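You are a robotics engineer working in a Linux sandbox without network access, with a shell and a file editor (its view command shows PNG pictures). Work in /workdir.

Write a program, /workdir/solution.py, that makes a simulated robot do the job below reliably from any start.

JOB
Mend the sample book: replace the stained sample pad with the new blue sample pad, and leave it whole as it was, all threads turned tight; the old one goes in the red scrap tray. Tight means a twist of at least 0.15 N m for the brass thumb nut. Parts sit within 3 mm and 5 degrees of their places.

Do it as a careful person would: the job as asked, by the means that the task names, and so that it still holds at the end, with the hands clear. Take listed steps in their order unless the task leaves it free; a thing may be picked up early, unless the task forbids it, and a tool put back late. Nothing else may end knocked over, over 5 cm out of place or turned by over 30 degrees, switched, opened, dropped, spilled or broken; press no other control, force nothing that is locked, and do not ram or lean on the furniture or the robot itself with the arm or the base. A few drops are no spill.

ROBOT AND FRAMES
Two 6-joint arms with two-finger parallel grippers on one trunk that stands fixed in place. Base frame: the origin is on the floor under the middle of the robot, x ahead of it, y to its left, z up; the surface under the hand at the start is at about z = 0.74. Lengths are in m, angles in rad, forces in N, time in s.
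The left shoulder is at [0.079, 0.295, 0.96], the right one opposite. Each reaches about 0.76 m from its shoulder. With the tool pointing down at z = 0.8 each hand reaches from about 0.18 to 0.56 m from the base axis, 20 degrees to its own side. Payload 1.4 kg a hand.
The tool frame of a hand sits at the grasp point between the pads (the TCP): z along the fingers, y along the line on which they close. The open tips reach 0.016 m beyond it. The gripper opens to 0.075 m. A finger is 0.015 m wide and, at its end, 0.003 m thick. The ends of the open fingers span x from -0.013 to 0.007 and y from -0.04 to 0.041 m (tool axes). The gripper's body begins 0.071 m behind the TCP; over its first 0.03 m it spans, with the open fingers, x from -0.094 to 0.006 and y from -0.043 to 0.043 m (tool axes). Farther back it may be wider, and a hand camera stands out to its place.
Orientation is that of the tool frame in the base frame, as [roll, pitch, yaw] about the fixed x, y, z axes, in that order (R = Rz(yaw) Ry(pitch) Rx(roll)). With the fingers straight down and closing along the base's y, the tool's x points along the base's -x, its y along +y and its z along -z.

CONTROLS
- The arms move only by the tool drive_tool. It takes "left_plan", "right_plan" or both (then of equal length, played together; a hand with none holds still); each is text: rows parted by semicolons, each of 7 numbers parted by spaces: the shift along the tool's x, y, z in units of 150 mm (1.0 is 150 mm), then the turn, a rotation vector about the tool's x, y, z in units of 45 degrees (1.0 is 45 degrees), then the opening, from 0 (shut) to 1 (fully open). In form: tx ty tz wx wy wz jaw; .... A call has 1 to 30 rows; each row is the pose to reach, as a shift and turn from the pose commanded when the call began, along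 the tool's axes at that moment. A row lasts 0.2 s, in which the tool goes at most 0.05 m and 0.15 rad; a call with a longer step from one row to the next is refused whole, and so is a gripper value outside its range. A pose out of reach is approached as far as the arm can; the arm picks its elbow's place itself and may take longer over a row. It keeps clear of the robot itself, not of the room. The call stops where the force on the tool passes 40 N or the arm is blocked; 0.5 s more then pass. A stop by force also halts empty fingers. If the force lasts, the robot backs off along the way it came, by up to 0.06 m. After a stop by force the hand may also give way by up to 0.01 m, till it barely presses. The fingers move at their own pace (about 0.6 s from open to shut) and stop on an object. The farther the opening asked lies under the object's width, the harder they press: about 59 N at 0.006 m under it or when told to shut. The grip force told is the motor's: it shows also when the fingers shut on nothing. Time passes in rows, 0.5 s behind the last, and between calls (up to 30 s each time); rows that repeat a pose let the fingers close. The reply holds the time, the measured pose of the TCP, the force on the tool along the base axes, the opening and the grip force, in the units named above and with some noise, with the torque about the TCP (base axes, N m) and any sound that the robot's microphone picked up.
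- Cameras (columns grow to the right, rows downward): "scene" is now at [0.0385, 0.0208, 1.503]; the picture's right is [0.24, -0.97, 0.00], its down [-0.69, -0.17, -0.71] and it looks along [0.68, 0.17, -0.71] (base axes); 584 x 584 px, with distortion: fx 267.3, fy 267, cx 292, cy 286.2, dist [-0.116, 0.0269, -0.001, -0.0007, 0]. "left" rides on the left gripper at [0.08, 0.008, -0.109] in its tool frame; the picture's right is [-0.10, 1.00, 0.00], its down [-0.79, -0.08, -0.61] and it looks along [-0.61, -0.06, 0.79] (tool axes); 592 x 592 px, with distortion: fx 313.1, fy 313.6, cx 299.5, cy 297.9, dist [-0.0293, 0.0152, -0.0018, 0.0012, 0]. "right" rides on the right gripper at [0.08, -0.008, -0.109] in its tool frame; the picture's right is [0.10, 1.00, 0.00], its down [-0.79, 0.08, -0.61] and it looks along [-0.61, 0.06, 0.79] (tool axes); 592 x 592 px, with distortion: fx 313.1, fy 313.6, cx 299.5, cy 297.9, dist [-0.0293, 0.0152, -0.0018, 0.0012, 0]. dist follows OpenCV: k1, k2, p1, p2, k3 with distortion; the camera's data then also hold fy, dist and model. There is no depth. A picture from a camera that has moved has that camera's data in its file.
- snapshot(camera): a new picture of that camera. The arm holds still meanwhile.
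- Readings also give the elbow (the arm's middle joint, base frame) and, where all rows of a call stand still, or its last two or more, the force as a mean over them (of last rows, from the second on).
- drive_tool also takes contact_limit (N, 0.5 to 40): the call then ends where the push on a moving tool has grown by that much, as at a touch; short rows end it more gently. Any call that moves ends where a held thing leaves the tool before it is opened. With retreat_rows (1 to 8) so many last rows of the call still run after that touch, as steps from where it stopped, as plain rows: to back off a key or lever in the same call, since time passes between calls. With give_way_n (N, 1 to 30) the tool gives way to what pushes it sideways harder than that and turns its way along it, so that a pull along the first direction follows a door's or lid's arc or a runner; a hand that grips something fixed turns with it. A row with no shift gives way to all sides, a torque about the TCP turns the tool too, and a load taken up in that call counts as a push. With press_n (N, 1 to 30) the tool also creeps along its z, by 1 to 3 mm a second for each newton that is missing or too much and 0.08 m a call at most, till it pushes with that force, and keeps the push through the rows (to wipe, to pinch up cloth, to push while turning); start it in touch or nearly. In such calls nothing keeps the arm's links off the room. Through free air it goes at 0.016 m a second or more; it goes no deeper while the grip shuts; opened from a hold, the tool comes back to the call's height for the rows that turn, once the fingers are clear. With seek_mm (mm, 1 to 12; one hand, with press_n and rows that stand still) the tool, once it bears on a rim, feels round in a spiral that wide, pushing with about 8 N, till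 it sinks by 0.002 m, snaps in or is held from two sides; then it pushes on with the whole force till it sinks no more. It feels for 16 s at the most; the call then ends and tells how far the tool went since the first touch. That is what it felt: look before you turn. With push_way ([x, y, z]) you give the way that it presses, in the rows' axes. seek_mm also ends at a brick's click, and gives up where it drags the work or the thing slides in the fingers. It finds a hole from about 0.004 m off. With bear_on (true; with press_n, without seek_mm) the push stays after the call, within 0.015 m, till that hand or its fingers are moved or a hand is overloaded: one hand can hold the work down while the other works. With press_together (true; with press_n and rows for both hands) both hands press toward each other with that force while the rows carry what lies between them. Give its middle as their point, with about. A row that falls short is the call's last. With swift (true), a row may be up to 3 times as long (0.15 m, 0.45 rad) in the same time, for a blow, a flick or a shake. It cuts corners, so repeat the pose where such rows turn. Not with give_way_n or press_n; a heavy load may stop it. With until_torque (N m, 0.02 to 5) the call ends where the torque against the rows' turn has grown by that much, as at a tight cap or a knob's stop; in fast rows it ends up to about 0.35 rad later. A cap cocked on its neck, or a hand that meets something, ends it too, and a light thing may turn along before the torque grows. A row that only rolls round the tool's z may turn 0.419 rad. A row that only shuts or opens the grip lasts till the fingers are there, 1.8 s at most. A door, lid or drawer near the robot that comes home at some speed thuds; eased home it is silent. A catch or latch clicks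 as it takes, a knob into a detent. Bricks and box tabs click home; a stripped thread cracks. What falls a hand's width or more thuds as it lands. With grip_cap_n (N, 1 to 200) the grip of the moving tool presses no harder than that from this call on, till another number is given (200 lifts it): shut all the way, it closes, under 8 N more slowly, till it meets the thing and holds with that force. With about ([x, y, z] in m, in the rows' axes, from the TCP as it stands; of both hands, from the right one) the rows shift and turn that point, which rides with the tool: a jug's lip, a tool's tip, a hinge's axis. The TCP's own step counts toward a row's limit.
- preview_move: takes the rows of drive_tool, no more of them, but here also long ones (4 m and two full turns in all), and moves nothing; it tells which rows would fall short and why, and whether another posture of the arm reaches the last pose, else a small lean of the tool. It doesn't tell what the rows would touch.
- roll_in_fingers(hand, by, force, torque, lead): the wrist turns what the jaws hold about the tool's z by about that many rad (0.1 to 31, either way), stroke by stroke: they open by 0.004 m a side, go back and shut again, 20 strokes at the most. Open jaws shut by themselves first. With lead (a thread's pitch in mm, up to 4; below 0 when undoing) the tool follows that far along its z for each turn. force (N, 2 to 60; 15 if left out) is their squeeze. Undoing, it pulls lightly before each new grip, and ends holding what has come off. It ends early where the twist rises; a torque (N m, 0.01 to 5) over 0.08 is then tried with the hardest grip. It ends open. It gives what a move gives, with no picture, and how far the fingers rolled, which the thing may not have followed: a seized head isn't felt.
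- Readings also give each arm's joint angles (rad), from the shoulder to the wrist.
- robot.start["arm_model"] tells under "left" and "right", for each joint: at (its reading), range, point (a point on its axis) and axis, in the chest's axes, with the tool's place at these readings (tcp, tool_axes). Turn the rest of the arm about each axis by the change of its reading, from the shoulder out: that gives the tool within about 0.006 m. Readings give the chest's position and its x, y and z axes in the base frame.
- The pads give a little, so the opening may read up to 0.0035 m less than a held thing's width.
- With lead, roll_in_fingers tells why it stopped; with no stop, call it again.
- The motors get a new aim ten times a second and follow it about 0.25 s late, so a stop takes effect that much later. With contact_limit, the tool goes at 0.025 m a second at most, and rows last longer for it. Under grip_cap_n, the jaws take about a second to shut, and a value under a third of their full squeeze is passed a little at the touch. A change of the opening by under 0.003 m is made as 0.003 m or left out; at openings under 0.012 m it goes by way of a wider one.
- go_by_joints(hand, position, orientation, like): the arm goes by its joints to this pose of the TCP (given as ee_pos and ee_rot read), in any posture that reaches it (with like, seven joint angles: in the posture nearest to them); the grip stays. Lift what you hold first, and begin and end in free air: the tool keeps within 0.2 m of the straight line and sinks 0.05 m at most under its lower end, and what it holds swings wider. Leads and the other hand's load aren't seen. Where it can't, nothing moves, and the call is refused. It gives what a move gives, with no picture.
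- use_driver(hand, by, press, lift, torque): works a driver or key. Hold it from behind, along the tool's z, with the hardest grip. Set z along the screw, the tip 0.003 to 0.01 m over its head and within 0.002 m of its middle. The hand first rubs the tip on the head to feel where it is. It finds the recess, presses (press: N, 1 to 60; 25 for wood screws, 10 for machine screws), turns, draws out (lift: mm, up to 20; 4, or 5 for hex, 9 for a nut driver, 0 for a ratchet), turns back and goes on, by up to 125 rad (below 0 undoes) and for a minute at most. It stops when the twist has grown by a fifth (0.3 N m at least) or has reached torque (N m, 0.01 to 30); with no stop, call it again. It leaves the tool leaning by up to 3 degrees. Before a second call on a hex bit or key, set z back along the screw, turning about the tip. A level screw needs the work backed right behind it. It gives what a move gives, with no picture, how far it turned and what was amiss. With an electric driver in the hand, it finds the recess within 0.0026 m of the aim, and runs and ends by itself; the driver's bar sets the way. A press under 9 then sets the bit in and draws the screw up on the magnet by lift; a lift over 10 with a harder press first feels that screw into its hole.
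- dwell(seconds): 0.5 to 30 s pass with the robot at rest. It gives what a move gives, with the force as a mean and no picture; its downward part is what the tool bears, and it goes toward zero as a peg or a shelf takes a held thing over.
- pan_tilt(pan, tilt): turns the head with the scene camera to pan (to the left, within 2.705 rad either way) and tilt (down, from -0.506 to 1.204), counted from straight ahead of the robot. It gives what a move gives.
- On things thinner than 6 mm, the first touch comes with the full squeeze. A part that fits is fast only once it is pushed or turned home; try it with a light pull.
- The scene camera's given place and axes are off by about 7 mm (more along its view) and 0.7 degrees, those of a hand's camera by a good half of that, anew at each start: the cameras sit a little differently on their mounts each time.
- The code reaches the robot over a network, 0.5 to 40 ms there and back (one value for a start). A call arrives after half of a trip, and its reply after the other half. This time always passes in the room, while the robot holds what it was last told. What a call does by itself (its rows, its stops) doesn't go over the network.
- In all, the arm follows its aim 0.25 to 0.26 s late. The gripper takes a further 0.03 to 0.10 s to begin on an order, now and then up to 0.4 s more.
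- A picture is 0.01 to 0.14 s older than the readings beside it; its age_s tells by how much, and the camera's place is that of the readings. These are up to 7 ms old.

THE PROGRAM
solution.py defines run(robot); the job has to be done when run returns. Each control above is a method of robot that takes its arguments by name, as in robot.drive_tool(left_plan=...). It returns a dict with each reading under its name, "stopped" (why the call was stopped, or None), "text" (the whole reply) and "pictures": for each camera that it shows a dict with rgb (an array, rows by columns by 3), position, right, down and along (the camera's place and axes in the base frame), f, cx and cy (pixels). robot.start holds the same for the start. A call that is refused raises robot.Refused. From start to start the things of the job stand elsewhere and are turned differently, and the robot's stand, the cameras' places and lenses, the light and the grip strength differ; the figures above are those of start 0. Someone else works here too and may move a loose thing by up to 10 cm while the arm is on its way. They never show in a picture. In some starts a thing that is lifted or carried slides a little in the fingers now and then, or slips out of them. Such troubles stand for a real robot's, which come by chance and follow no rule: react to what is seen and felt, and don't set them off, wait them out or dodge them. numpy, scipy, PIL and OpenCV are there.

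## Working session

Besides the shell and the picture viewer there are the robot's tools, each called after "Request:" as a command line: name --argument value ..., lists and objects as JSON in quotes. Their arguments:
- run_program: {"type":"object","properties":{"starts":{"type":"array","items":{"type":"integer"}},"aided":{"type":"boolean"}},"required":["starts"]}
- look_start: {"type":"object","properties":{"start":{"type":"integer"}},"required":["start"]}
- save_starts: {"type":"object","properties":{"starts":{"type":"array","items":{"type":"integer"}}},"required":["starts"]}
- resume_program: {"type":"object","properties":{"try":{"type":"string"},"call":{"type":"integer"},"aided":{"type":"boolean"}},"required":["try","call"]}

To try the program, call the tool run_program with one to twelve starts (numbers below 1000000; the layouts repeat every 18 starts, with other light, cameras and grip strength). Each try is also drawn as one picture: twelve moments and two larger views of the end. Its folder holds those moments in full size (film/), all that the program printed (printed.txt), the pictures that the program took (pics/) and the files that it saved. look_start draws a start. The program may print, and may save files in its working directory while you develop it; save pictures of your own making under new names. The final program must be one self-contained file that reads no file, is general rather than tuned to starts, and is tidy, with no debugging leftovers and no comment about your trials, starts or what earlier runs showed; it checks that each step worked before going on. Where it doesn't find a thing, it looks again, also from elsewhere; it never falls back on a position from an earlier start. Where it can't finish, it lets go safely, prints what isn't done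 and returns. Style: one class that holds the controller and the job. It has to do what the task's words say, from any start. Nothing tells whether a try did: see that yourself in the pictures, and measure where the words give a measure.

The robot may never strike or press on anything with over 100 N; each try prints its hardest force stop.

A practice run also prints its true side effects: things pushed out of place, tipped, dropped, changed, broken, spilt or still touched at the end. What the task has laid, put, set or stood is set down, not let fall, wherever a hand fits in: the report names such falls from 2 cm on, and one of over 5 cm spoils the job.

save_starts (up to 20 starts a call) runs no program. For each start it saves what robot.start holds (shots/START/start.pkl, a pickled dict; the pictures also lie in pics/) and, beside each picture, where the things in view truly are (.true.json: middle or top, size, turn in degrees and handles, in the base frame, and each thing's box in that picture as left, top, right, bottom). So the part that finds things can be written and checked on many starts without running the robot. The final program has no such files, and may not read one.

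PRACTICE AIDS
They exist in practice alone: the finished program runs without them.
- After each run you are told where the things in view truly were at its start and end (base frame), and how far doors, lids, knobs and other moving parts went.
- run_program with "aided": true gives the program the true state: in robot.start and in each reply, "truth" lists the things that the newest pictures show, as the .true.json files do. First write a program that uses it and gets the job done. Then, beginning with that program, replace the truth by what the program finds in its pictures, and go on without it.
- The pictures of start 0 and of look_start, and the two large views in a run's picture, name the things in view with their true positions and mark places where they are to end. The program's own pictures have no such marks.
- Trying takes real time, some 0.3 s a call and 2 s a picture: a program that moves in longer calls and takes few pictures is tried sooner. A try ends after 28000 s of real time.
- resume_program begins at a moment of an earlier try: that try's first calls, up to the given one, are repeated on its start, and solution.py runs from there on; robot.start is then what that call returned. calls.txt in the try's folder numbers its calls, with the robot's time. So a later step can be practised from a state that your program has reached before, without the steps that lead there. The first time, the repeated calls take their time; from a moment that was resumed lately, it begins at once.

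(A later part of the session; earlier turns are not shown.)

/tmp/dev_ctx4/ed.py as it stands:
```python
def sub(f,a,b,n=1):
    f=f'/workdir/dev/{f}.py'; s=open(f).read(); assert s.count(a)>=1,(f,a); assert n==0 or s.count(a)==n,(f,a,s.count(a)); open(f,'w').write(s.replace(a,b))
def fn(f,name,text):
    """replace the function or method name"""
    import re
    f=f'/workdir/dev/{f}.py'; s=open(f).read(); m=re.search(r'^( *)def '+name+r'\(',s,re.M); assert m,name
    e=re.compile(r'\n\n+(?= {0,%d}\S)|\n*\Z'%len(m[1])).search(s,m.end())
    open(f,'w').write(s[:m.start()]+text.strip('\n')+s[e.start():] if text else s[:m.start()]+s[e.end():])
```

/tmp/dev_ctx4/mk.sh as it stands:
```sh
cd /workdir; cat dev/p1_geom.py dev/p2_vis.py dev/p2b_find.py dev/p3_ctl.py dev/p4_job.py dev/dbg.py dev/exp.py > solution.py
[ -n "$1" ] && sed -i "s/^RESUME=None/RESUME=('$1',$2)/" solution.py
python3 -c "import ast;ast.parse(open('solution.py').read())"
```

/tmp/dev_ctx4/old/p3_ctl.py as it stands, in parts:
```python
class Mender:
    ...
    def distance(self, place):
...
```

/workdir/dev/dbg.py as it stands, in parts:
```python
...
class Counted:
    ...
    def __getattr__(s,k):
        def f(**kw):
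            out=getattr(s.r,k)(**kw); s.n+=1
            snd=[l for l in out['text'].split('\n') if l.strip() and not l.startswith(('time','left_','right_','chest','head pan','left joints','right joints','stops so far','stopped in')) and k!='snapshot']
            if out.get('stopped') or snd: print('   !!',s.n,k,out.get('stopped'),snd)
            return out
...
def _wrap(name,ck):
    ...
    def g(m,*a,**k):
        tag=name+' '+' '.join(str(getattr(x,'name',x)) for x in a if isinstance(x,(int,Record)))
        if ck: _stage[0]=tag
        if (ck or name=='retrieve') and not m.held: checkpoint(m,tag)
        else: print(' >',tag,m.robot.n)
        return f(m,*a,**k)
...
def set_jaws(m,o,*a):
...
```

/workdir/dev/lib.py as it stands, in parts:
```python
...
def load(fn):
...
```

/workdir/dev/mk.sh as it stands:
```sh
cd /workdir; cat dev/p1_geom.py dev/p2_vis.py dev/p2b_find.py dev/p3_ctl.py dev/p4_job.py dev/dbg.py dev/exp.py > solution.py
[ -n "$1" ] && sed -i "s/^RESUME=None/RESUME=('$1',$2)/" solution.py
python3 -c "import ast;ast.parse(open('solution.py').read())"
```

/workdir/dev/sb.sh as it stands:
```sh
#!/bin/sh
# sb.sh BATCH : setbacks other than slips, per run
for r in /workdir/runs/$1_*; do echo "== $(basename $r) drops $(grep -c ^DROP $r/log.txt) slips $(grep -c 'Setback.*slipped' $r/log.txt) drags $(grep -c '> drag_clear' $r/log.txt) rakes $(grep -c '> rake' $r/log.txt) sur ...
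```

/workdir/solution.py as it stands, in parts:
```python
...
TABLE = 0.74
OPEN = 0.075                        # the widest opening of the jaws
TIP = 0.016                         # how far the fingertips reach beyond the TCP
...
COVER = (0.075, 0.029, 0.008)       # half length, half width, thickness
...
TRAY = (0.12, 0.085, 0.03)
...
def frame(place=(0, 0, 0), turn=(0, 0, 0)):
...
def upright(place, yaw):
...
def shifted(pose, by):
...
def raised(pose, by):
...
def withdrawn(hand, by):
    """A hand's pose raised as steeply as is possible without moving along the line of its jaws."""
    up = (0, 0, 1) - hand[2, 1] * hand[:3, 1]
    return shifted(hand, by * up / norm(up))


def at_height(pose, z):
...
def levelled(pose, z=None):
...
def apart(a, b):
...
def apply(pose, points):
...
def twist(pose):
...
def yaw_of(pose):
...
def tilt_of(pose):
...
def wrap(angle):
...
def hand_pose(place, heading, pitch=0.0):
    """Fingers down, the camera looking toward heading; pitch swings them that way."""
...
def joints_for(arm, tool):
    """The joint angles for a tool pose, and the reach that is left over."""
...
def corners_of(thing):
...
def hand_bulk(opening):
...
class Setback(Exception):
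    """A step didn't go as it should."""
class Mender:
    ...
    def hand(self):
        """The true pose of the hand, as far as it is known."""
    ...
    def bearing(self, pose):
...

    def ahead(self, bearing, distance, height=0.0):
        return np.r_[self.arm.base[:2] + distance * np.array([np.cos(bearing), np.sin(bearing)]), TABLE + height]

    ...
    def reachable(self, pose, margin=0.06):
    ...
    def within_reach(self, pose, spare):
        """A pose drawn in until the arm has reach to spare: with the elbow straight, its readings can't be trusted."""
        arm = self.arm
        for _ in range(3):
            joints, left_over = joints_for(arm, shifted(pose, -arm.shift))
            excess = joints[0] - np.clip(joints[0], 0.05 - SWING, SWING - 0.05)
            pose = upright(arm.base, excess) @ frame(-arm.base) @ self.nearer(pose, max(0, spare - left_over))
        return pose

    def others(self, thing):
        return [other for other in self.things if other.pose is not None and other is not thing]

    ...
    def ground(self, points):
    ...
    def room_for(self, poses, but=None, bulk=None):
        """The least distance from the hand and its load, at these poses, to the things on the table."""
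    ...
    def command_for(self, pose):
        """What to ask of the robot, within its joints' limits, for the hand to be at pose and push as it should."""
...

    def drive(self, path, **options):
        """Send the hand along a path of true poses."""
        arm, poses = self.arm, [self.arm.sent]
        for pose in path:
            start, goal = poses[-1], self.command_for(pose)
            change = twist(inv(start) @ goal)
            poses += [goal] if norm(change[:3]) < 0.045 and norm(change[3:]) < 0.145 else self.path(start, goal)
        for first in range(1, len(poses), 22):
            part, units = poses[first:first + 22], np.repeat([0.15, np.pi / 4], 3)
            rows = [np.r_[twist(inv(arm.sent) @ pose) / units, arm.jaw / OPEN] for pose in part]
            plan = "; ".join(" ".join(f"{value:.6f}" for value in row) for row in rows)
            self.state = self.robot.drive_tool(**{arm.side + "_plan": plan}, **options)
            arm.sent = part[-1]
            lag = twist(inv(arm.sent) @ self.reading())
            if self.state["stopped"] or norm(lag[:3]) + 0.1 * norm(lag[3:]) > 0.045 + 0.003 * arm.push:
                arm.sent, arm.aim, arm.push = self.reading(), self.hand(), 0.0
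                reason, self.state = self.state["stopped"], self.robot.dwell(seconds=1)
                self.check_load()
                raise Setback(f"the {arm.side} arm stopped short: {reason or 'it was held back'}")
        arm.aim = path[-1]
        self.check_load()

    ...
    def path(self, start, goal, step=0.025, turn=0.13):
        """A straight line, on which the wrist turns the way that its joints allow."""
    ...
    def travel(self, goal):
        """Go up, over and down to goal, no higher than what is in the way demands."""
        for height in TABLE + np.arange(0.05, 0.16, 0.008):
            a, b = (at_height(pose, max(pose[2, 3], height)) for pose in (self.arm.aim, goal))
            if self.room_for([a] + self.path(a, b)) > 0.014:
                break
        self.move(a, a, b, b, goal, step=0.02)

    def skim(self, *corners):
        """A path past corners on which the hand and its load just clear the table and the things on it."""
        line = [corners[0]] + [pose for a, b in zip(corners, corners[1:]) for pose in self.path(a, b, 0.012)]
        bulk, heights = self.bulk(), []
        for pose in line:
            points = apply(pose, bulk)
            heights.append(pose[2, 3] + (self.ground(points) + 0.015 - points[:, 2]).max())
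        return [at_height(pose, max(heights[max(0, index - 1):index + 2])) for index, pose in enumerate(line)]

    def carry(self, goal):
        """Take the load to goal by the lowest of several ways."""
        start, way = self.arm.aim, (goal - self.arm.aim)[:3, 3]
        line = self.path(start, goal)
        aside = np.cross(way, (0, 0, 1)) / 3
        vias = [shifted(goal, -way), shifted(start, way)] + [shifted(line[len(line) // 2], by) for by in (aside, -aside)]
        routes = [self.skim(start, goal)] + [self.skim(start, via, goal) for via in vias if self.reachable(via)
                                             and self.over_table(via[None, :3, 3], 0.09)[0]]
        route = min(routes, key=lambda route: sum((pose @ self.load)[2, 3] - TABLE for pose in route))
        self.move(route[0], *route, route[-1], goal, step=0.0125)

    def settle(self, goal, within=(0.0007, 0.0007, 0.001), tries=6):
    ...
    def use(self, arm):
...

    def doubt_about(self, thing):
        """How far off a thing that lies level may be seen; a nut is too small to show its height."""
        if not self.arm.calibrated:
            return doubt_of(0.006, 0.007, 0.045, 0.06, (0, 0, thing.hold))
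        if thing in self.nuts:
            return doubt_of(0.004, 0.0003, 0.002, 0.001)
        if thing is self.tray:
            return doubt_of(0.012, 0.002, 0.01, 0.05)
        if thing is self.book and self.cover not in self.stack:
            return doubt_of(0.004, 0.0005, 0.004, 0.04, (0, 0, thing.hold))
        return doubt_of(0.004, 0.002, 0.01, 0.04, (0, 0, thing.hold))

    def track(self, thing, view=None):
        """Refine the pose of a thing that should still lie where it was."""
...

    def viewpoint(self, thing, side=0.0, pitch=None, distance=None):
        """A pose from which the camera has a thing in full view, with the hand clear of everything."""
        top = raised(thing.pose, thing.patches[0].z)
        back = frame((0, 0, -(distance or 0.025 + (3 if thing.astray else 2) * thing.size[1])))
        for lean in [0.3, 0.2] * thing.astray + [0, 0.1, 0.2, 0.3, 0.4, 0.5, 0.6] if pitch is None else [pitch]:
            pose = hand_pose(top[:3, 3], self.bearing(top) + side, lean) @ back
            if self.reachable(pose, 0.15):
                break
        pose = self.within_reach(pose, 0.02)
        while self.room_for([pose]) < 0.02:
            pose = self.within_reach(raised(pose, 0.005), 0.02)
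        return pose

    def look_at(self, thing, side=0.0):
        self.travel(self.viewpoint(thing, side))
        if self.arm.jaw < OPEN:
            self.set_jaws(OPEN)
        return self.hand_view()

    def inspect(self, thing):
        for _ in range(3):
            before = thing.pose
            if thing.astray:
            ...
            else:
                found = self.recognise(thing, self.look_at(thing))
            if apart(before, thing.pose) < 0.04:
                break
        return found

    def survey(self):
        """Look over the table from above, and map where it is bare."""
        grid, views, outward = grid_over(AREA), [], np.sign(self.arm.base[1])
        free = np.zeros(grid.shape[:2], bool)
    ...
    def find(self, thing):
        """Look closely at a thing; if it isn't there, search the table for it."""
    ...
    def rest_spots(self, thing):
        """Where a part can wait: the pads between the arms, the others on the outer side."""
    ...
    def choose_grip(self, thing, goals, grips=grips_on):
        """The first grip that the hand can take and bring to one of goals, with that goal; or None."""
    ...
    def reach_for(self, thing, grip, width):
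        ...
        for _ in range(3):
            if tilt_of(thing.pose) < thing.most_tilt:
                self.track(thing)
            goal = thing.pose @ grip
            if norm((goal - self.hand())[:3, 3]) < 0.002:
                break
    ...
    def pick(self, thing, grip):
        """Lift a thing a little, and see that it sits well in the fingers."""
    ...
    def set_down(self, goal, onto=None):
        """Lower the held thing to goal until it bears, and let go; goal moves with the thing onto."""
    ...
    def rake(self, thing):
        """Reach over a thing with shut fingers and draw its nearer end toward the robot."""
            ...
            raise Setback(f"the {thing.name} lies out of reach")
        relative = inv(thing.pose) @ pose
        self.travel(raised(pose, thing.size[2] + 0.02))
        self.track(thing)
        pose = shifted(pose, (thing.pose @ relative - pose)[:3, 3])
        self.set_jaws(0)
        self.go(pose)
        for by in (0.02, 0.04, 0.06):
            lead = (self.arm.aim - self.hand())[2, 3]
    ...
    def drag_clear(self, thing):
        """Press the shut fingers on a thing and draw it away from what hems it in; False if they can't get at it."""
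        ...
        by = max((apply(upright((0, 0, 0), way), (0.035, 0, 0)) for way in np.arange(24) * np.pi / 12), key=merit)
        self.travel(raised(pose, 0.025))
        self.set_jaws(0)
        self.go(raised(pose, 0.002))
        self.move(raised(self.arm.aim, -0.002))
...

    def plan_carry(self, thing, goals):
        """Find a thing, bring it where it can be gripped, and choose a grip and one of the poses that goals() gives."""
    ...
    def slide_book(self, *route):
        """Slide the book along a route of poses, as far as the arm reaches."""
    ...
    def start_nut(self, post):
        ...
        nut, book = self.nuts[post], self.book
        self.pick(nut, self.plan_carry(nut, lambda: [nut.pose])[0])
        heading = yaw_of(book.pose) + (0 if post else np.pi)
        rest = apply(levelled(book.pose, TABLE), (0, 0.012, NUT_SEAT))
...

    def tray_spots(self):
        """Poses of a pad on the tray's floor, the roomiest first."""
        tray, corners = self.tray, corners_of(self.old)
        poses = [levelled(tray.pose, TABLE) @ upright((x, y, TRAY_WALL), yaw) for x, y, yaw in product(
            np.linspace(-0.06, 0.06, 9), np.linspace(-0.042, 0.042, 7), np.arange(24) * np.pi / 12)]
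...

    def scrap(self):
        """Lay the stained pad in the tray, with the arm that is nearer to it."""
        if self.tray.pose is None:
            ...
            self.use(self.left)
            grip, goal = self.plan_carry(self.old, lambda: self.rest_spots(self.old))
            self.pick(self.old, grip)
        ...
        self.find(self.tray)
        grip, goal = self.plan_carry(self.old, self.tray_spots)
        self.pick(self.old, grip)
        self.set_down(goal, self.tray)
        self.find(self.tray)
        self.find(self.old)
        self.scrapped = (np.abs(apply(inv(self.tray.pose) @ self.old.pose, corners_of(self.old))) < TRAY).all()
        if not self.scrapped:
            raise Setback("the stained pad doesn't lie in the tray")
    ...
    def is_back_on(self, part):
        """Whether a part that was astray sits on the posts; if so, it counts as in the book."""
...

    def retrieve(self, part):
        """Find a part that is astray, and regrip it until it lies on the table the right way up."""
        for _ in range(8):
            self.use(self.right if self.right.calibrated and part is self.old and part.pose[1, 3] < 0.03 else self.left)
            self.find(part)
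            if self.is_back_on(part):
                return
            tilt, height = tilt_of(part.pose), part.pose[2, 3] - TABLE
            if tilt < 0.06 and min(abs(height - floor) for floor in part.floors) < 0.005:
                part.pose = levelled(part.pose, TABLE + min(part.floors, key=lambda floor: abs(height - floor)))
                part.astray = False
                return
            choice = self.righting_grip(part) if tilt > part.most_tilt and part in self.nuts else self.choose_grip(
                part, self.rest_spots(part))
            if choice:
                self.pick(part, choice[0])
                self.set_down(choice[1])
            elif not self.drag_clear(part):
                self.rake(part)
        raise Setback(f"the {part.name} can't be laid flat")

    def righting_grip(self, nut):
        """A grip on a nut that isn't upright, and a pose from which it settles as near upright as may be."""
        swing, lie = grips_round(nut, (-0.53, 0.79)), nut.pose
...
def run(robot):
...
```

```bash
cd /workdir; mkdir -p dev/old/ctx6; cp dev/p*.py dev/dbg.py dev/old/ctx6/; cat > /tmp/e1.py <<'E'
from ed import *
fn('p3_ctl','possible','''
    def clear_of_trunk(self, pose):
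        """Whether the hand can come down to pose without meeting the robot's body; near it, the robot is asked."""
        if apply(pose, hand_bulk(OPEN))[:, 0].min() > 0.2:
            return True
        above, goal = (self.command_for(shifted(pose, (-0.008, 0, z))) for z in (0.04, 0))
        rows = self.path(self.arm.sent, above, 0.1, 0.6) + [goal]
        return "would meet" not in self.robot.preview_move(**self.plan_for(rows))["text"]

    def possible(self, pose, thing, opening=None):
        """Whether the hand can come down on a thing, or with it, to pose."""
        if not (pose[2, 2] < -0.45 and self.reachable(pose) and self.reachable(raised(pose, 0.02))):
            return False
        bulk = hand_bulk(min(OPEN, 2 * thing.size[1] + 0.021) if opening is None else opening)
        bulk = bulk.clip(None, (1, 1, TIP - 0.01))      # the fingertips may touch what lies beneath
        return ((apply(pose, bulk)[:, 2] > TABLE + np.where(bulk[:, 2] < -0.03, 0.012, 0.001)).all()
                and self.room_for([pose, withdrawn(pose, 0.015)], thing, bulk) > 0.003 and self.clear_of_trunk(pose))
''')
sub('p3_ctl','''    def drive(self, path, **options):
''','''    def plan_for(self, commands):
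        arm, units = self.arm, np.repeat([0.15, np.pi / 4], 3)
        rows = [np.r_[twist(inv(arm.sent) @ pose) / units, arm.jaw / OPEN] for pose in commands]
        return {arm.side + "_plan": "; ".join(" ".join(f"{value:.6f}" for value in row) for row in rows)}

    def drive(self, path, **options):
''')
sub('p3_ctl','''            part, units = poses[first:first + 22], np.repeat([0.15, np.pi / 4], 3)
            rows = [np.r_[twist(inv(arm.sent) @ pose) / units, arm.jaw / OPEN] for pose in part]
            plan = "; ".join(" ".join(f"{value:.6f}" for value in row) for row in rows)
            self.state = self.robot.drive_tool(**{arm.side + "_plan": plan}, **options)
''','''            part = poses[first:first + 22]
            self.state = self.robot.drive_tool(**self.plan_for(part), **options)
''')
sub('p3_ctl','0.045 + 0.003 * arm.push','0.045 + 0.008 * arm.push')
sub('p3_ctl','if self.room_for([a] + self.path(a, b)) > 0.014:','if self.room_for([a] + self.path(a, b)) > 0.01 + self.sag_at(a):')
fn('p3_ctl','skim','''
    def skim(self, *corners):
        """A path past corners on which the hand and its load just clear the table and the things on it."""
        line = [corners[0]] + [pose for a, b in zip(corners, corners[1:]) for pose in self.path(a, b, 0.012)]
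        bulk, heights = self.bulk(), []
        for pose in line:
            points = apply(pose, bulk)
            heights.append(pose[2, 3] + (self.ground(points) + 0.014 - points[:, 2]).max())
        line = [at_height(pose, max(heights[max(0, index - 1):index + 2])) for index, pose in enumerate(line)]
        lifting = np.diff([joints_for(self.arm, pose)[0][1] for pose in line], prepend=np.pi) < 0
        return [raised(pose, lifts * self.sag_at(pose)) for pose, lifts in zip(line, lifting)]
''')
sub('p3_ctl','''        route = min(routes, key=lambda route: sum((pose @ self.load)[2, 3] - TABLE for pose in route))
''','''        route = min(routes, key=lambda route: sum(
            (pose @ self.load)[2, 3] - TABLE + 0.3 * max(0, self.distance(pose) - 0.45) for pose in route))
''')
sub('p3_ctl','''    def ahead(self, bearing, distance, height=0.0):
''','''    def distance(self, pose):
        return norm(pose[:2, 3] - self.arm.base[:2])

    def sag_at(self, pose):
        """How far the hand hangs under its aim while the shoulder is lifting it."""
        return 0.04 * self.distance(pose) ** 2

    def ahead(self, bearing, distance, height=0.0):
''')
fn('p3_ctl','viewpoint','''
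    def viewpoint(self, thing, side=0.0, pitch=None, distance=None):
        """A pose from which the camera has a thing in full view, with the hand clear of everything."""
        top = raised(thing.pose, thing.patches[0].z)
        back = frame((0, 0, -(distance or 0.025 + (3 if thing.astray else 2) * thing.size[1])))
        leans = [0.3, 0.2] * thing.astray + [0, 0.1, 0.2, 0.3, 0.4, 0.5, 0.6] if pitch is None else [pitch]
        poses = [hand_pose(top[:3, 3], self.bearing(top) + side, lean) @ back for lean in leans]
        last_resort = poses[-1 if self.distance(top) > 0.4 else np.argmin(leans)]
        pose = next((pose for pose in poses if self.reachable(pose, 0.15) and self.clear_of_trunk(pose)), last_resort)
        for _ in range(40):
            pose = self.within_reach(pose, 0.02)
            if self.room_for([pose]) < 0.02:
                pose = raised(pose, 0.005)
            elif self.clear_of_trunk(pose):
                break
            else:
                pose = shifted(pose, (0.012, 0, 0))
        return pose
''')
sub('p3_ctl','''            if tilt_of(thing.pose) < thing.most_tilt:
                self.track(thing)
''','''            if tilt_of(thing.pose) < thing.most_tilt and self.in_plain_sight(thing):
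                self.track(thing)
''')
sub('p3_ctl','''    def doubt_about(self, thing):
''','''    def in_plain_sight(self, thing):
        ray = np.linspace((self.hand() @ self.arm.mount)[:3, 3], apply(thing.pose, (0, 0, thing.size[2] / 2)), 60)
        return self.room_for([np.eye(4)], thing, ray) > 0

    def doubt_about(self, thing):
''')
sub('p3_ctl','''        self.travel(raised(pose, 0.025))
        self.set_jaws(0)
''','''        self.set_jaws(0)
        self.travel(raised(pose, 0.025))
''')
sub('p3_ctl','''        relative = inv(thing.pose) @ pose
        self.travel(raised(pose, thing.size[2] + 0.02))
        self.track(thing)
        pose = shifted(pose, (thing.pose @ relative - pose)[:3, 3])
''','''        relative, above = inv(thing.pose) @ pose, raised(pose, thing.size[2] + 0.02)
        while self.room_for([above], thing) < 0.01:
            above = raised(above, 0.005)
        self.travel(above)
        if not thing.astray:
            self.track(thing)
        pose = shifted(pose, (thing.pose @ relative - pose)[:3, 3])
''')
fn('p3_ctl','plan_carry','''
    def bring_into_the_open(self, thing):
        """Shift a thing that can't be gripped where it lies, or the book that hems it in."""
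        book, middle = levelled(self.book.pose, TABLE), apply(thing.pose, (0, 0, thing.size[2] / 2))
        place = apply(inv(book), middle)
        beyond = place[:2] - place[:2].clip(np.negative(COVER[:2]), COVER[:2])
        if thing in self.nuts and 0.003 < norm(beyond) < 0.04:
            self.slide_book(book @ frame((*(-0.035 * beyond / norm(beyond)), 0)))
        elif thing in self.nuts and self.distance(thing.pose) > 0.5 or not self.drag_clear(thing):
            self.rake(thing)

    def plan_carry(self, thing, goals):
        """Find a thing, bring it where it can be gripped, and choose a grip and one of the poses that goals(thing) gives."""
        for _ in range(6):
            self.find(thing)
            choice = self.choose_grip(thing, goals(thing))
            if choice:
                return choice
            self.bring_into_the_open(thing)
        raise Setback(f"the {thing.name} can't be gripped where it lies")

    def pick_squarely(self, part):
        """Pick a part up by its middle with the hand upright, first laying it where that can be done."""
        for _ in range(4):
            grip, goal = self.plan_carry(part, self.rest_spots)
            self.pick(part, grip)
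            if norm(grip[:2, 3]) < 0.005 and grip[2, 2] < -0.999:
                return
            self.set_down(goal)
        raise Setback(f"the {part.name} can't be gripped squarely")
''')
sub('p3_ctl','''            if apart(before, thing.pose) < 0.04:
                break
        return found
''','''            if apart(before, thing.pose) < 0.04:
                break
        if thing in self.nuts and abs(thing.pose[2, 2]) > 0.99:      # so that some grips on it run along the book's sides
            turn = wrap(4 * yaw_of(self.book.pose)) / 4 - yaw_of(thing.pose)
            thing.pose = thing.pose @ upright((0, 0, 0), turn * np.sign(thing.pose[2, 2]))
        return found
''')
sub('p4_job','''        for _ in range(3):
            grip, goal = self.plan_carry(part, lambda: self.rest_spots(part))
            if norm(grip[:2, 3]) < 0.005 and grip[2, 2] < -0.999:
                break
            self.pick(part, grip)
            self.set_down(goal)
        self.pick(part, grip)
''','''        self.pick_squarely(part)
''')
sub('p4_job','''        self.pick(nut, self.plan_carry(nut, lambda: [nut.pose])[0])
''','''        self.pick_squarely(nut)
''')
sub('p4_job','''    def tray_spots(self):
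        """Poses of a pad on the tray's floor, the roomiest first."""
        tray, corners = self.tray, corners_of(self.old)
''','''    def tray_spots(self, pad):
        """Poses of a pad on the tray's floor, the roomiest first."""
        tray, corners = self.tray, corners_of(pad)
''')
sub('p4_job','self.plan_carry(self.old, lambda: self.rest_spots(self.old))','self.plan_carry(self.old, self.rest_spots)')
sub('p4_job','''        grip, goal = self.plan_carry(self.old, self.tray_spots)
        self.pick(self.old, grip)
        self.set_down(goal, self.tray)
        self.find(self.tray)
        self.find(self.old)
        self.scrapped = (np.abs(apply(inv(self.tray.pose) @ self.old.pose, corners_of(self.old))) < TRAY).all()
''','''        if not self.lies_in_tray(self.old) or self.choose_grip(self.old, self.tray_spots(self.old)):
            grip, goal = self.plan_carry(self.old, self.tray_spots)
            self.pick(self.old, grip)
            self.set_down(goal, self.tray)
            self.find(self.tray)
        self.find(self.old)
        self.scrapped = self.lies_in_tray(self.old)
''')
sub('p4_job','''    def scrap(self):
''','''    def lies_in_tray(self, pad):
        return (np.abs(apply(inv(self.tray.pose) @ pad.pose, corners_of(pad))) < TRAY).all()

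    def scrap(self):
''')
fn('p4_job','retrieve','''
    def retrieve(self, part):
        """Find a part that is astray, and regrip it until it lies on the table the right way up."""
        for _ in range(8):
            self.use(self.right if self.right.calibrated and part is self.old and part.pose[1, 3] < 0.03 else self.left)
            self.find(part)
            if not part.astray or self.is_back_on(part):
                return
            tilt, height = tilt_of(part.pose), part.pose[2, 3] - TABLE
            floor = min(part.floors, key=lambda floor: abs(height - floor))
            if tilt < 0.07 and abs(height - floor) < 0.008:
                part.pose, part.astray = levelled(part.pose, TABLE + floor), False
                return
            choice = self.righting_grip(part) if tilt > part.most_tilt and part in self.nuts else self.choose_grip(
                part, self.rest_spots(part))
            if choice:
                self.pick(part, choice[0])
                self.set_down(choice[1])
                part.astray = part in self.nuts     # a nut may topple as it is let go
            else:
                self.bring_into_the_open(part)
        raise Setback(f"the {part.name} can't be laid flat")
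''')
sub('dbg',"and k!='snapshot']","and k not in('snapshot','preview_move')]")
sub('dbg',"            if out.get('stopped') or snd:","            if k=='preview_move': print('    preview',s.n,out['text'][:90])\n            if out.get('stopped') or snd:")
E
cd dev; PYTHONPATH=. python3 /tmp/e1.py; cd ..; sh dev/mk.sh
cat > /tmp/pr3.py <<'E'
import sys,pickle,re; sys.path.insert(0,'/workdir')
import os; os.chdir('/tmp')
from solution import *
data,W4=pickle.load(open('/tmp/pr.pkl','rb'))
x=sorted([apply(d[0],hand_bulk(OPEN))[:,0].min().round(3) for d in data if d[1]])
print([float(v) for v in x[-10:]])
E
python3 /tmp/pr3.py; grep -n "def nut_model" -A22 dev/p2_vis.py; grep -c preview runs/030_start0/calls.txt; tail -2 runs/030_start0/calls.txt | cut -c1-100
```

```text
[0.158, 0.158, 0.159, 0.159, 0.159, 0.16, 0.16, 0.162, 0.162, 0.162]
177:def nut_model(eye):
178-    return model_of(nut_edges(eye, np.zeros(3)))
179-
180-
181-# ---------------------------------------------------------------- edge fitting
182-
183-def behind_nut(points, eye, foot):
184-    rays = points - eye
185-    rays = np.where(np.abs(rays) < 1e-9, 1e-9, rays)
186-    a = (foot - [NUT_RADIUS, NUT_RADIUS, 0] - eye) / rays
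187-    b = (foot + [NUT_RADIUS, NUT_RADIUS, NUT_HEIGHT] - eye) / rays
188-    enter, leave = np.minimum(a, b).max(-1), np.maximum(a, b).min(-1)
189-    return (enter < leave) & (enter < 1) & (leave > 0)
190-
191-
192-def edge_profiles(view, pose, shape, reach):
193-    """How strongly the colour steps, up to reach pixels beside each visible piece of edge."""
194-    eye = (inv(pose) @ view.pose)[:3, 3]
195-    model = shape(eye)
196-    pixels = project(view, model.points, pose)
197-    visible = in_sight(view, pixels)
198-    for foot in model.knobs:
199-        visible &= ~behind_nut(model.points, eye, foot) | (model.kinds == YELLOW)[:, None]
120
121 8.4 s preview_move
122 8.5 s preview_move
```

```bash
cd /workdir; sed -i 's/\[:, 0\].min() > 0.2:/[:, 0].min() > 0.185:/' dev/p3_ctl.py; sh dev/mk.sh; grep -c "0.185:" solution.py; cat > /tmp/t.py <<'E'
import sys,pickle,re; sys.path.insert(0,'/workdir')
import os; os.chdir('/tmp')
import subprocess
print(subprocess.run('python3 -m pyflakes /workdir/solution.py',shell=True,capture_output=True,text=True))
E
python3 /tmp/t.py | cut -c1-400
```

```text
1
CompletedProcess(args='python3 -m pyflakes /workdir/solution.py', returncode=1, stdout='', stderr='
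python3.13: No module named pyflakes\n')
```

Request:
run_program --starts '[80,83,88,94,90,91,92,93,95,96,103,107]' --aided true

```text
start 80: the program ran to its end; ended at 2365 s after 1555 calls; force stops 0; side effects: none; picture: runs/031_start80/film.png
truly, at the start (base frame, m): sample book middle [0.512, 0.101, 0.77], turned -96.0 degrees; red sample pad middle [0.512, 0.101, 0.754], turned -96.0 degrees; green sample pad middle [0.512, 0.101, 0.766], turned -96.0 degrees; blue sample pad middle [0.657, 0.252, 0.758], turned -91.0 degrees; front cover middle [0.512, 0.101, 0.788], turned -96.0 degrees; brass thumb nut middle [0.533, 0.149, 0.799], turned -96.0 degrees; brass thumb nut middle [0.522, 0.05, 0.799], turned -96.0 degrees; stained sample pad middle [0.512, 0.101, 0.778], turned -96.0 degrees; red scrap tray middle [0.591, -0.194, 0.755], turned -62.0 degrees; spare pad board middle [0.642, 0.236, 0.746], turned -90.0 degrees
truly, at the end (base frame, m): sample book middle [0.508, 0.099, 0.77], turned -96.0 degrees; red sample pad middle [0.508, 0.1, 0.754], turned -96.0 degrees; green sample pad middle [0.508, 0.1, 0.766], turned -96.0 degrees; blue sample pad middle [0.508, 0.099, 0.778], turned -96.0 degrees; front cover middle [0.508, 0.099, 0.788], turned -96.0 degrees; brass thumb nut middle [0.529, 0.147, 0.799], turned -166.0 degrees; brass thumb nut middle [0.518, 0.048, 0.799], turned -78.0 degrees; stained sample pad middle [0.572, -0.221, 0.75], turned -62.0 degrees; scrap tray top [0.591, -0.194, 0.744], turned -62.0 degrees; red scrap tray middle [0.591, -0.194, 0.755], turned -62.0 degrees; spare pad board middle [0.642, 0.236, 0.746], turned -90.0 degrees

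start 83: the program ran to its end; ended at 1042 s after 744 calls; force stops 0; side effects: none; picture: runs/031_start83/film.png
truly, at the start (base frame, m): sample book middle [0.524, 0.238, 0.77], turned -43.0 degrees; red sample pad middle [0.524, 0.238, 0.754], turned -43.0 degrees; green sample pad middle [0.524, 0.238, 0.766], turned -43.0 degrees; blue sample pad middle [0.523, 0.393, 0.758], turned -29.0 degrees; front cover middle [0.524, 0.238, 0.788], turned -43.0 degrees; brass thumb nut middle [0.498, 0.284, 0.799], turned -43.0 degrees; brass thumb nut middle [0.571, 0.216, 0.799], turned -43.0 degrees; stained sample pad middle [0.524, 0.238, 0.778], turned -43.0 degrees; scrap tray top [0.484, -0.058, 0.744], turned -84.0 degrees; red scrap tray middle [0.484, -0.058, 0.755], turned -84.0 degrees; spare pad board middle [0.512, 0.429, 0.746], turned -89.0 degrees
truly, at the end (base frame, m): sample book middle [0.387, 0.198, 0.77], turned -103.0 degrees; red sample pad middle [0.387, 0.199, 0.754], turned -104.0 degrees; green sample pad middle [0.387, 0.199, 0.766], turned -103.0 degrees; blue sample pad middle [0.523, 0.393, 0.758], turned -29.0 degrees; front cover middle [0.387, 0.199, 0.788], turned -103.0 degrees; brass thumb nut middle [0.366, 0.724, 0.752], turned 93.0 degrees; brass thumb nut middle [0.322, 0.355, 0.747], turned -140.0 degrees; stained sample pad middle [0.387, 0.199, 0.778], turned -103.0 degrees; scrap tray top [0.484, -0.058, 0.744], turned -84.0 degrees; spare pad board middle [0.512, 0.429, 0.746], turned -89.0 degrees; red scrap tray middle [0.484, -0.058, 0.755], turned -84.0 degrees

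start 88: the program ran to its end; ended at 2318 s after 1951 calls; force stops 0; side effects: none; picture: runs/031_start88/film.png
truly, at the start (base frame, m): sample book middle [0.511, 0.114, 0.77], turned -79.0 degrees; red sample pad middle [0.511, 0.114, 0.754], turned -79.0 degrees; green sample pad middle [0.511, 0.114, 0.766], turned -79.0 degrees; blue sample pad middle [0.67, 0.317, 0.758], turned 41.0 degrees; front cover middle [0.511, 0.114, 0.788], turned -79.0 degrees; brass thumb nut middle [0.517, 0.166, 0.799], turned -79.0 degrees; brass thumb nut middle [0.536, 0.068, 0.799], turned -79.0 degrees; stained sample pad middle [0.511, 0.114, 0.778], turned -79.0 degrees; scrap tray top [0.612, -0.145, 0.744], turned -72.0 degrees; red scrap tray middle [0.612, -0.145, 0.755], turned -72.0 degrees
truly, at the end (base frame, m): sample book middle [0.507, 0.112, 0.77], turned -79.0 degrees; red sample pad middle [0.508, 0.112, 0.754], turned -79.0 degrees; green sample pad middle [0.508, 0.112, 0.766], turned -79.0 degrees; blue sample pad middle [0.508, 0.112, 0.778], turned -79.0 degrees; front cover middle [0.508, 0.112, 0.788], turned -79.0 degrees; brass thumb nut middle [0.514, 0.164, 0.799], turned -57.0 degrees; brass thumb nut middle [0.532, 0.066, 0.799], turned 14.0 degrees; stained sample pad middle [0.619, -0.158, 0.75], turned 139.0 degrees; scrap tray top [0.612, -0.145, 0.744], turned -72.0 degrees; spare pad board middle [0.635, 0.351, 0.746], turned -96.0 degrees; red scrap tray middle [0.612, -0.145, 0.755], turned -72.0 degrees

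start 94: the program ran to its end; ended at 2197 s after 1504 calls; force stops 0; side effects: none; picture: runs/031_start94/film.png
truly, at the start (base frame, m): sample book middle [0.552, 0.236, 0.77], turned -146.0 degrees; red sample pad middle [0.552, 0.236, 0.754], turned -146.0 degrees; green sample pad middle [0.552, 0.236, 0.766], turned -146.0 degrees; blue sample pad middle [0.673, 0.596, 0.758], turned 151.0 degrees; front cover middle [0.552, 0.236, 0.788], turned -146.0 degrees; brass thumb nut middle [0.602, 0.251, 0.799], turned -146.0 degrees; brass thumb nut middle [0.52, 0.194, 0.799], turned -146.0 degrees; stained sample pad middle [0.552, 0.236, 0.778], turned -146.0 degrees; scrap tray top [0.631, 0.003, 0.744], turned -81.0 degrees; red scrap tray middle [0.631, 0.003, 0.755], turned -81.0 degrees
truly, at the end (base frame, m): sample book middle [0.55, 0.234, 0.77], turned -146.0 degrees; red sample pad middle [0.55, 0.234, 0.754], turned -146.0 degrees; green sample pad middle [0.55, 0.234, 0.766], turned -146.0 degrees; blue sample pad middle [0.55, 0.233, 0.778], turned -146.0 degrees; front cover middle [0.55, 0.233, 0.788], turned -146.0 degrees; brass thumb nut middle [0.6, 0.248, 0.799], turned 130.0 degrees; brass thumb nut middle [0.517, 0.192, 0.799], turned 100.0 degrees; stained sample pad middle [0.64, -0.025, 0.75], turned -126.0 degrees; scrap tray top [0.631, 0.003, 0.744], turned -81.0 degrees; spare pad board middle [0.634, 0.51, 0.746], turned -92.0 degrees

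start 90: the program ran to its end; ended at 1960 s after 1507 calls; force stops 0; side effects: none; picture: runs/031_start90/film.png
truly, at the start (base frame, m): sample book middle [0.473, 0.164, 0.77], turned -143.0 degrees; red sample pad middle [0.473, 0.164, 0.754], turned -143.0 degrees; green sample pad middle [0.473, 0.164, 0.766], turned -143.0 degrees; blue sample pad middle [0.631, 0.443, 0.752], turned 113.0 degrees; front cover middle [0.473, 0.164, 0.788], turned -143.0 degrees; brass thumb nut middle [0.522, 0.182, 0.799], turned -143.0 degrees; brass thumb nut middle [0.443, 0.121, 0.799], turned -143.0 degrees; stained sample pad middle [0.473, 0.164, 0.778], turned -143.0 degrees; scrap tray top [0.559, -0.139, 0.744], turned -87.0 degrees; spare pad board middle [0.559, 0.379, 0.746], turned -76.0 degrees; red scrap tray middle [0.559, -0.139, 0.755], turned -87.0 degrees
truly, at the end (base frame, m): sample book middle [0.385, 0.189, 0.77], turned -106.0 degrees; red sample pad middle [0.385, 0.189, 0.754], turned -106.0 degrees; green sample pad middle [0.386, 0.188, 0.766], turned -106.0 degrees; blue sample pad middle [0.582, 0.417, 0.746], turned 112.0 degrees; front cover middle [0.369, 0.485, 0.744], turned 45.0 degrees; brass thumb nut middle [0.396, 0.374, 0.747], turned 99.0 degrees; brass thumb nut middle [0.34, 0.362, 0.747], turned 118.0 degrees; stained sample pad middle [0.518, -0.109, 0.75], turned -81.0 degrees; scrap tray top [0.559, -0.139, 0.744], turned -87.0 degrees; spare pad board middle [0.52, 0.363, 0.746], turned -68.0 degrees; red scrap tray middle [0.559, -0.139, 0.755], turned -87.0 degrees

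start 91: the program ran to its end; ended at 2982 s after 4797 calls; force stops 0; side effects: none; picture: runs/031_start91/film.png
truly, at the start (base frame, m): sample book middle [0.544, 0.117, 0.77], turned -137.0 degrees; red sample pad middle [0.544, 0.117, 0.754], turned -137.0 degrees; green sample pad middle [0.544, 0.117, 0.766], turned -137.0 degrees; blue sample pad middle [0.603, 0.294, 0.758], turned -55.0 degrees; front cover middle [0.544, 0.117, 0.788], turned -137.0 degrees; brass thumb nut middle [0.591, 0.14, 0.799], turned -137.0 degrees; brass thumb nut middle [0.519, 0.071, 0.799], turned -137.0 degrees; stained sample pad middle [0.544, 0.117, 0.778], turned -137.0 degrees; scrap tray top [0.565, -0.107, 0.744], turned -81.0 degrees; red scrap tray middle [0.565, -0.107, 0.755], turned -81.0 degrees; spare pad board middle [0.597, 0.342, 0.746], turned -107.0 degrees
truly, at the end (base frame, m): sample book middle [0.543, 0.116, 0.77], turned -137.0 degrees; red sample pad middle [0.543, 0.117, 0.754], turned -136.0 degrees; green sample pad middle [0.543, 0.116, 0.766], turned -136.0 degrees; blue sample pad middle [0.543, 0.116, 0.778], turned -137.0 degrees; front cover middle [0.543, 0.116, 0.788], turned -137.0 degrees; brass thumb nut middle [0.59, 0.138, 0.799], turned 177.0 degrees; brass thumb nut middle [0.517, 0.07, 0.799], turned -22.0 degrees; stained sample pad middle [0.543, -0.13, 0.75], turned -81.0 degrees; scrap tray top [0.565, -0.107, 0.744], turned -81.0 degrees; spare pad board middle [0.596, 0.342, 0.746], turned -107.0 degrees; red scrap tray middle [0.565, -0.107, 0.755], turned -81.0 degrees

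start 92: the program ran to its end; ended at 2520 s after 1836 calls; force stops 0; side effects: none; picture: runs/031_start92/film.png
truly, at the start (base frame, m): sample book middle [0.514, 0.093, 0.77], turned -127.0 degrees; red sample pad middle [0.514, 0.093, 0.754], turned -127.0 degrees; green sample pad middle [0.514, 0.093, 0.766], turned -127.0 degrees; blue sample pad middle [0.592, 0.324, 0.758], turned -169.0 degrees; front cover middle [0.514, 0.093, 0.788], turned -127.0 degrees; brass thumb nut middle [0.557, 0.123, 0.799], turned -127.0 degrees; brass thumb nut middle [0.497, 0.044, 0.799], turned -127.0 degrees; stained sample pad middle [0.514, 0.093, 0.778], turned -127.0 degrees; scrap tray top [0.534, -0.151, 0.744], turned -77.0 degrees; red scrap tray middle [0.534, -0.151, 0.755], turned -77.0 degrees
truly, at the end (base frame, m): sample book middle [0.513, 0.095, 0.77], turned -127.0 degrees; red sample pad middle [0.513, 0.096, 0.754], turned -127.0 degrees; green sample pad middle [0.513, 0.095, 0.766], turned -127.0 degrees; blue sample pad middle [0.513, 0.095, 0.778], turned -127.0 degrees; front cover middle [0.514, 0.096, 0.788], turned -127.0 degrees; brass thumb nut middle [0.556, 0.125, 0.799], turned -20.0 degrees; brass thumb nut middle [0.495, 0.046, 0.799], turned -132.0 degrees; stained sample pad middle [0.534, -0.152, 0.75], turned -76.0 degrees; scrap tray top [0.534, -0.151, 0.744], turned -77.0 degrees; red scrap tray middle [0.534, -0.151, 0.755], turned -77.0 degrees; spare pad board middle [0.616, 0.388, 0.746], turned -82.0 degrees

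start 93: the program ran to its end; ended at 2162 s after 1459 calls; force stops 0; side effects: none; picture: runs/031_start93/film.png
truly, at the start (base frame, m): sample book middle [0.516, 0.134, 0.77], turned -104.0 degrees; red sample pad middle [0.516, 0.134, 0.754], turned -104.0 degrees; green sample pad middle [0.516, 0.134, 0.766], turned -104.0 degrees; blue sample pad middle [0.638, 0.456, 0.758], turned 1.0 degrees; front cover middle [0.516, 0.134, 0.788], turned -104.0 degrees; brass thumb nut middle [0.544, 0.178, 0.799], turned -104.0 degrees; brass thumb nut middle [0.519, 0.081, 0.799], turned -104.0 degrees; stained sample pad middle [0.516, 0.134, 0.778], turned -104.0 degrees; scrap tray top [0.583, -0.134, 0.744], turned -115.0 degrees; red scrap tray middle [0.583, -0.134, 0.755], turned -115.0 degrees; spare pad board middle [0.639, 0.371, 0.746], turned -80.0 degrees
truly, at the end (base frame, m): sample book middle [0.513, 0.131, 0.77], turned -104.0 degrees; red sample pad middle [0.513, 0.131, 0.754], turned -104.0 degrees; green sample pad middle [0.514, 0.131, 0.766], turned -104.0 degrees; blue sample pad middle [0.513, 0.131, 0.778], turned -104.0 degrees; front cover middle [0.514, 0.131, 0.788], turned -105.0 degrees; brass thumb nut middle [0.541, 0.176, 0.799], turned 117.0 degrees; brass thumb nut middle [0.517, 0.079, 0.799], turned -132.0 degrees; stained sample pad middle [0.567, -0.141, 0.75], turned -116.0 degrees; scrap tray top [0.583, -0.134, 0.744], turned -115.0 degrees; spare pad board middle [0.639, 0.371, 0.746], turned -80.0 degrees; red scrap tray middle [0.583, -0.134, 0.755], turned -115.0 degrees

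start 95: the program ran to its end; ended at 2400 s after 1988 calls; force stops 0; side effects: none; picture: runs/031_start95/film.png
truly, at the start (base frame, m): sample book middle [0.467, 0.199, 0.77], turned -52.0 degrees; red sample pad middle [0.467, 0.199, 0.754], turned -52.0 degrees; green sample pad middle [0.467, 0.199, 0.766], turned -52.0 degrees; blue sample pad middle [0.554, 0.514, 0.758], turned -130.0 degrees; front cover middle [0.467, 0.199, 0.788], turned -52.0 degrees; brass thumb nut middle [0.449, 0.248, 0.799], turned -52.0 degrees; brass thumb nut middle [0.511, 0.17, 0.799], turned -52.0 degrees; stained sample pad middle [0.467, 0.199, 0.778], turned -52.0 degrees; scrap tray top [0.485, -0.065, 0.744], turned -105.0 degrees; red scrap tray middle [0.485, -0.065, 0.755], turned -105.0 degrees; spare pad board middle [0.534, 0.45, 0.746], turned -82.0 degrees
truly, at the end (base frame, m): sample book middle [0.465, 0.195, 0.77], turned -52.0 degrees; red sample pad middle [0.465, 0.195, 0.754], turned -52.0 degrees; green sample pad middle [0.465, 0.195, 0.766], turned -52.0 degrees; blue sample pad middle [0.466, 0.195, 0.778], turned -53.0 degrees; front cover middle [0.466, 0.195, 0.788], turned -52.0 degrees; brass thumb nut middle [0.447, 0.244, 0.799], turned -138.0 degrees; brass thumb nut middle [0.508, 0.165, 0.799], turned 154.0 degrees; stained sample pad middle [0.467, -0.076, 0.75], turned -105.0 degrees; scrap tray top [0.485, -0.065, 0.744], turned -105.0 degrees; spare pad board middle [0.533, 0.45, 0.746], turned -82.0 degrees; red scrap tray middle [0.485, -0.065, 0.755], turned -105.0 degrees

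start 96: the program ran to its end; ended at 2251 s after 1563 calls; force stops 0; side effects: none; picture: runs/031_start96/film.png
truly, at the start (base frame, m): sample book middle [0.528, 0.142, 0.77], turned -105.0 degrees; red sample pad middle [0.528, 0.142, 0.754], turned -105.0 degrees; green sample pad middle [0.528, 0.142, 0.766], turned -105.0 degrees; blue sample pad middle [0.645, 0.435, 0.758], turned -6.0 degrees; front cover middle [0.528, 0.142, 0.788], turned -105.0 degrees; brass thumb nut middle [0.557, 0.185, 0.799], turned -105.0 degrees; brass thumb nut middle [0.53, 0.089, 0.799], turned -105.0 degrees; stained sample pad middle [0.528, 0.142, 0.778], turned -105.0 degrees; scrap tray top [0.638, -0.092, 0.744], turned -93.0 degrees; spare pad board middle [0.597, 0.353, 0.746], turned -105.0 degrees; red scrap tray middle [0.638, -0.092, 0.755], turned -93.0 degrees
truly, at the end (base frame, m): sample book middle [0.525, 0.142, 0.77], turned -106.0 degrees; red sample pad middle [0.524, 0.141, 0.754], turned -106.0 degrees; green sample pad middle [0.524, 0.141, 0.766], turned -106.0 degrees; blue sample pad middle [0.525, 0.142, 0.778], turned -106.0 degrees; front cover middle [0.525, 0.141, 0.788], turned -106.0 degrees; brass thumb nut middle [0.554, 0.185, 0.799], turned 145.0 degrees; brass thumb nut middle [0.526, 0.089, 0.799], turned -147.0 degrees; stained sample pad middle [0.642, -0.104, 0.75], turned -138.0 degrees; scrap tray top [0.638, -0.092, 0.744], turned -93.0 degrees; spare pad board middle [0.598, 0.353, 0.746], turned -105.0 degrees

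start 103: the program ran to its end; ended at 2355 s after 1683 calls; force stops 0; side effects: none; picture: runs/031_start103/film.png
truly, at the start (base frame, m): sample book middle [0.522, 0.099, 0.77], turned -124.0 degrees; red sample pad middle [0.522, 0.099, 0.754], turned -124.0 degrees; green sample pad middle [0.522, 0.099, 0.766], turned -124.0 degrees; blue sample pad middle [0.645, 0.417, 0.758], turned -173.0 degrees; front cover middle [0.522, 0.099, 0.788], turned -124.0 degrees; brass thumb nut middle [0.563, 0.132, 0.799], turned -124.0 degrees; brass thumb nut middle [0.507, 0.049, 0.799], turned -124.0 degrees; stained sample pad middle [0.522, 0.099, 0.778], turned -124.0 degrees; scrap tray top [0.609, -0.151, 0.744], turned -65.0 degrees; spare pad board middle [0.59, 0.375, 0.746], turned -96.0 degrees; red scrap tray middle [0.609, -0.151, 0.755], turned -65.0 degrees
truly, at the end (base frame, m): sample book middle [0.519, 0.099, 0.77], turned -124.0 degrees; red sample pad middle [0.519, 0.1, 0.754], turned -124.0 degrees; green sample pad middle [0.519, 0.1, 0.766], turned -124.0 degrees; blue sample pad middle [0.519, 0.099, 0.778], turned -124.0 degrees; front cover middle [0.519, 0.099, 0.788], turned -124.0 degrees; brass thumb nut middle [0.56, 0.132, 0.799], turned -44.0 degrees; brass thumb nut middle [0.504, 0.049, 0.799], turned -111.0 degrees; stained sample pad middle [0.597, -0.123, 0.75], turned 160.0 degrees; scrap tray top [0.609, -0.151, 0.744], turned -65.0 degrees; spare pad board middle [0.59, 0.375, 0.746], turned -96.0 degrees; red scrap tray middle [0.609, -0.151, 0.755], turned -65.0 degrees

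start 107: the program ran to its end; ended at 1911 s after 1817 calls; force stops 0; side effects: none; picture: runs/031_start107/film.png
truly, at the start (base frame, m): sample book middle [0.452, 0.178, 0.77], turned -92.0 degrees; red sample pad middle [0.452, 0.178, 0.754], turned -92.0 degrees; green sample pad middle [0.452, 0.178, 0.766], turned -92.0 degrees; blue sample pad middle [0.502, 0.372, 0.758], turned 69.0 degrees; front cover middle [0.452, 0.178, 0.788], turned -92.0 degrees; brass thumb nut middle [0.469, 0.227, 0.799], turned -92.0 degrees; brass thumb nut middle [0.466, 0.127, 0.799], turned -92.0 degrees; stained sample pad middle [0.452, 0.178, 0.778], turned -92.0 degrees; scrap tray top [0.499, -0.16, 0.744], turned -68.0 degrees; red scrap tray middle [0.499, -0.16, 0.755], turned -68.0 degrees; spare pad board middle [0.482, 0.385, 0.746], turned -110.0 degrees
truly, at the end (base frame, m): sample book middle [0.368, 0.351, 0.77], turned -85.0 degrees; red sample pad middle [0.368, 0.351, 0.754], turned -85.0 degrees; green sample pad middle [0.381, 0.197, 0.746], turned -107.0 degrees; blue sample pad middle [0.507, 0.397, 0.758], turned 58.0 degrees; front cover middle [0.352, 0.477, 0.744], turned 39.0 degrees; brass thumb nut middle [0.418, 0.29, 0.747], turned 90.0 degrees; brass thumb nut middle [0.323, 0.39, 0.747], turned 162.0 degrees; stained sample pad middle [0.502, -0.155, 0.75], turned 112.0 degrees; scrap tray top [0.499, -0.16, 0.744], turned -68.0 degrees; spare pad board middle [0.491, 0.414, 0.746], turned -121.0 degrees; red scrap tray middle [0.499, -0.16, 0.755], turned -68.0 degrees
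```

```bash
cd /workdir; sh dev/sb.sh 031; cat dev/lg.sh
```

```text
== 031_start103 drops 9 slips 9 drags 0 rakes 0 surveys 3 The sample book is mended.
== 031_start107 drops 5 slips 5 drags 0 rakes 0 surveys 19 Not done: the blue pad isn't in; the cover isn't on; the nut
     17 the book can't be found.
== 031_start80 drops 9 slips 9 drags 3 rakes 0 surveys 2 The sample book is mended.
      2 the cover isn't where it was.
== 031_start83 drops 2 slips 2 drags 0 rakes 0 surveys 3 Not done: the stained pad isn't in the tray; the blue pad is
      1 the left arm stopped short: stopped in row 3 (left hand): the arm was blocked (forearm on something o
      2 the left arm stopped short: stopped in row 22 (left hand): the arm was blocked (forearm on something 
      1 the left arm stopped short: stopped in row 21 (left hand): the arm was blocked; the commanded pose is
      1 the left arm stopped short: stopped in row 22 (left hand): the arm was blocked; the commanded pose is
      1 the left arm stopped short: stopped in row 22 (left hand): the arm was blocked (forearm on something 
      1 the left arm stopped short: stopped in row 21 (left hand): the arm was blocked; the commanded pose is
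      4 the left arm stopped short: stopped in row 22 (left hand): the arm was blocked (forearm on something 
      1 the left arm stopped short: stopped in row 21 (left hand): the arm was blocked; the commanded pose is
      3 the left arm stopped short: stopped in row 22 (left hand): the arm was blocked (forearm on something 
      1 the left arm stopped short: stopped in row 21 (left hand): the arm was blocked; the commanded pose is
      2 the left arm stopped short: stopped in row 22 (left hand): the arm was blocked (forearm on something 
      1 the left arm stopped short: stopped in row 21 (left hand): the arm was blocked; the commanded pose is
      1 the left arm stopped short: stopped in row 22 (left hand): the arm was blocked (forearm on something 
== 031_start88 drops 9 slips 9 drags 0 rakes 0 surveys 2 The sample book is mended.
== 031_start90 drops 5 slips 5 drags 12 rakes 0 surveys 2 Not done: the blue pad isn't in; the cover isn't on; the nut
      2 the blue pad can't be gripped where it lies.
     15 the fingers didn't get down to the blue pad.
== 031_start91 drops 8 slips 9 drags 0 rakes 0 surveys 3 The sample book is mended.
      2 the second nut can't be laid flat.
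== 031_start92 drops 9 slips 10 drags 0 rakes 0 surveys 3 The sample book is mended.
      1 the blue pad doesn't go down on the posts.
== 031_start93 drops 9 slips 9 drags 0 rakes 0 surveys 2 The sample book is mended.
      1 the fingers didn't get down to the first nut.
== 031_start94 drops 9 slips 9 drags 1 rakes 1 surveys 2 The sample book is mended.
== 031_start95 drops 9 slips 9 drags 0 rakes 0 surveys 2 The sample book is mended.
== 031_start96 drops 9 slips 9 drags 0 rakes 0 surveys 4 The sample book is mended.
      1 the cover isn't where it was.
      1 the cover can't be found.
#!/bin/sh
# lg.sh RUN [from-pattern] : the log without the noise
grep -v "drive_tool None \[\"[a-z]* joints allow[^]]*\]\"\(, 'stops so far[^']*'\)\?\]" /workdir/runs/$1/log.txt | sed -n "/${2:-.}/,\$p" | cut -c1-${W:-170}
```

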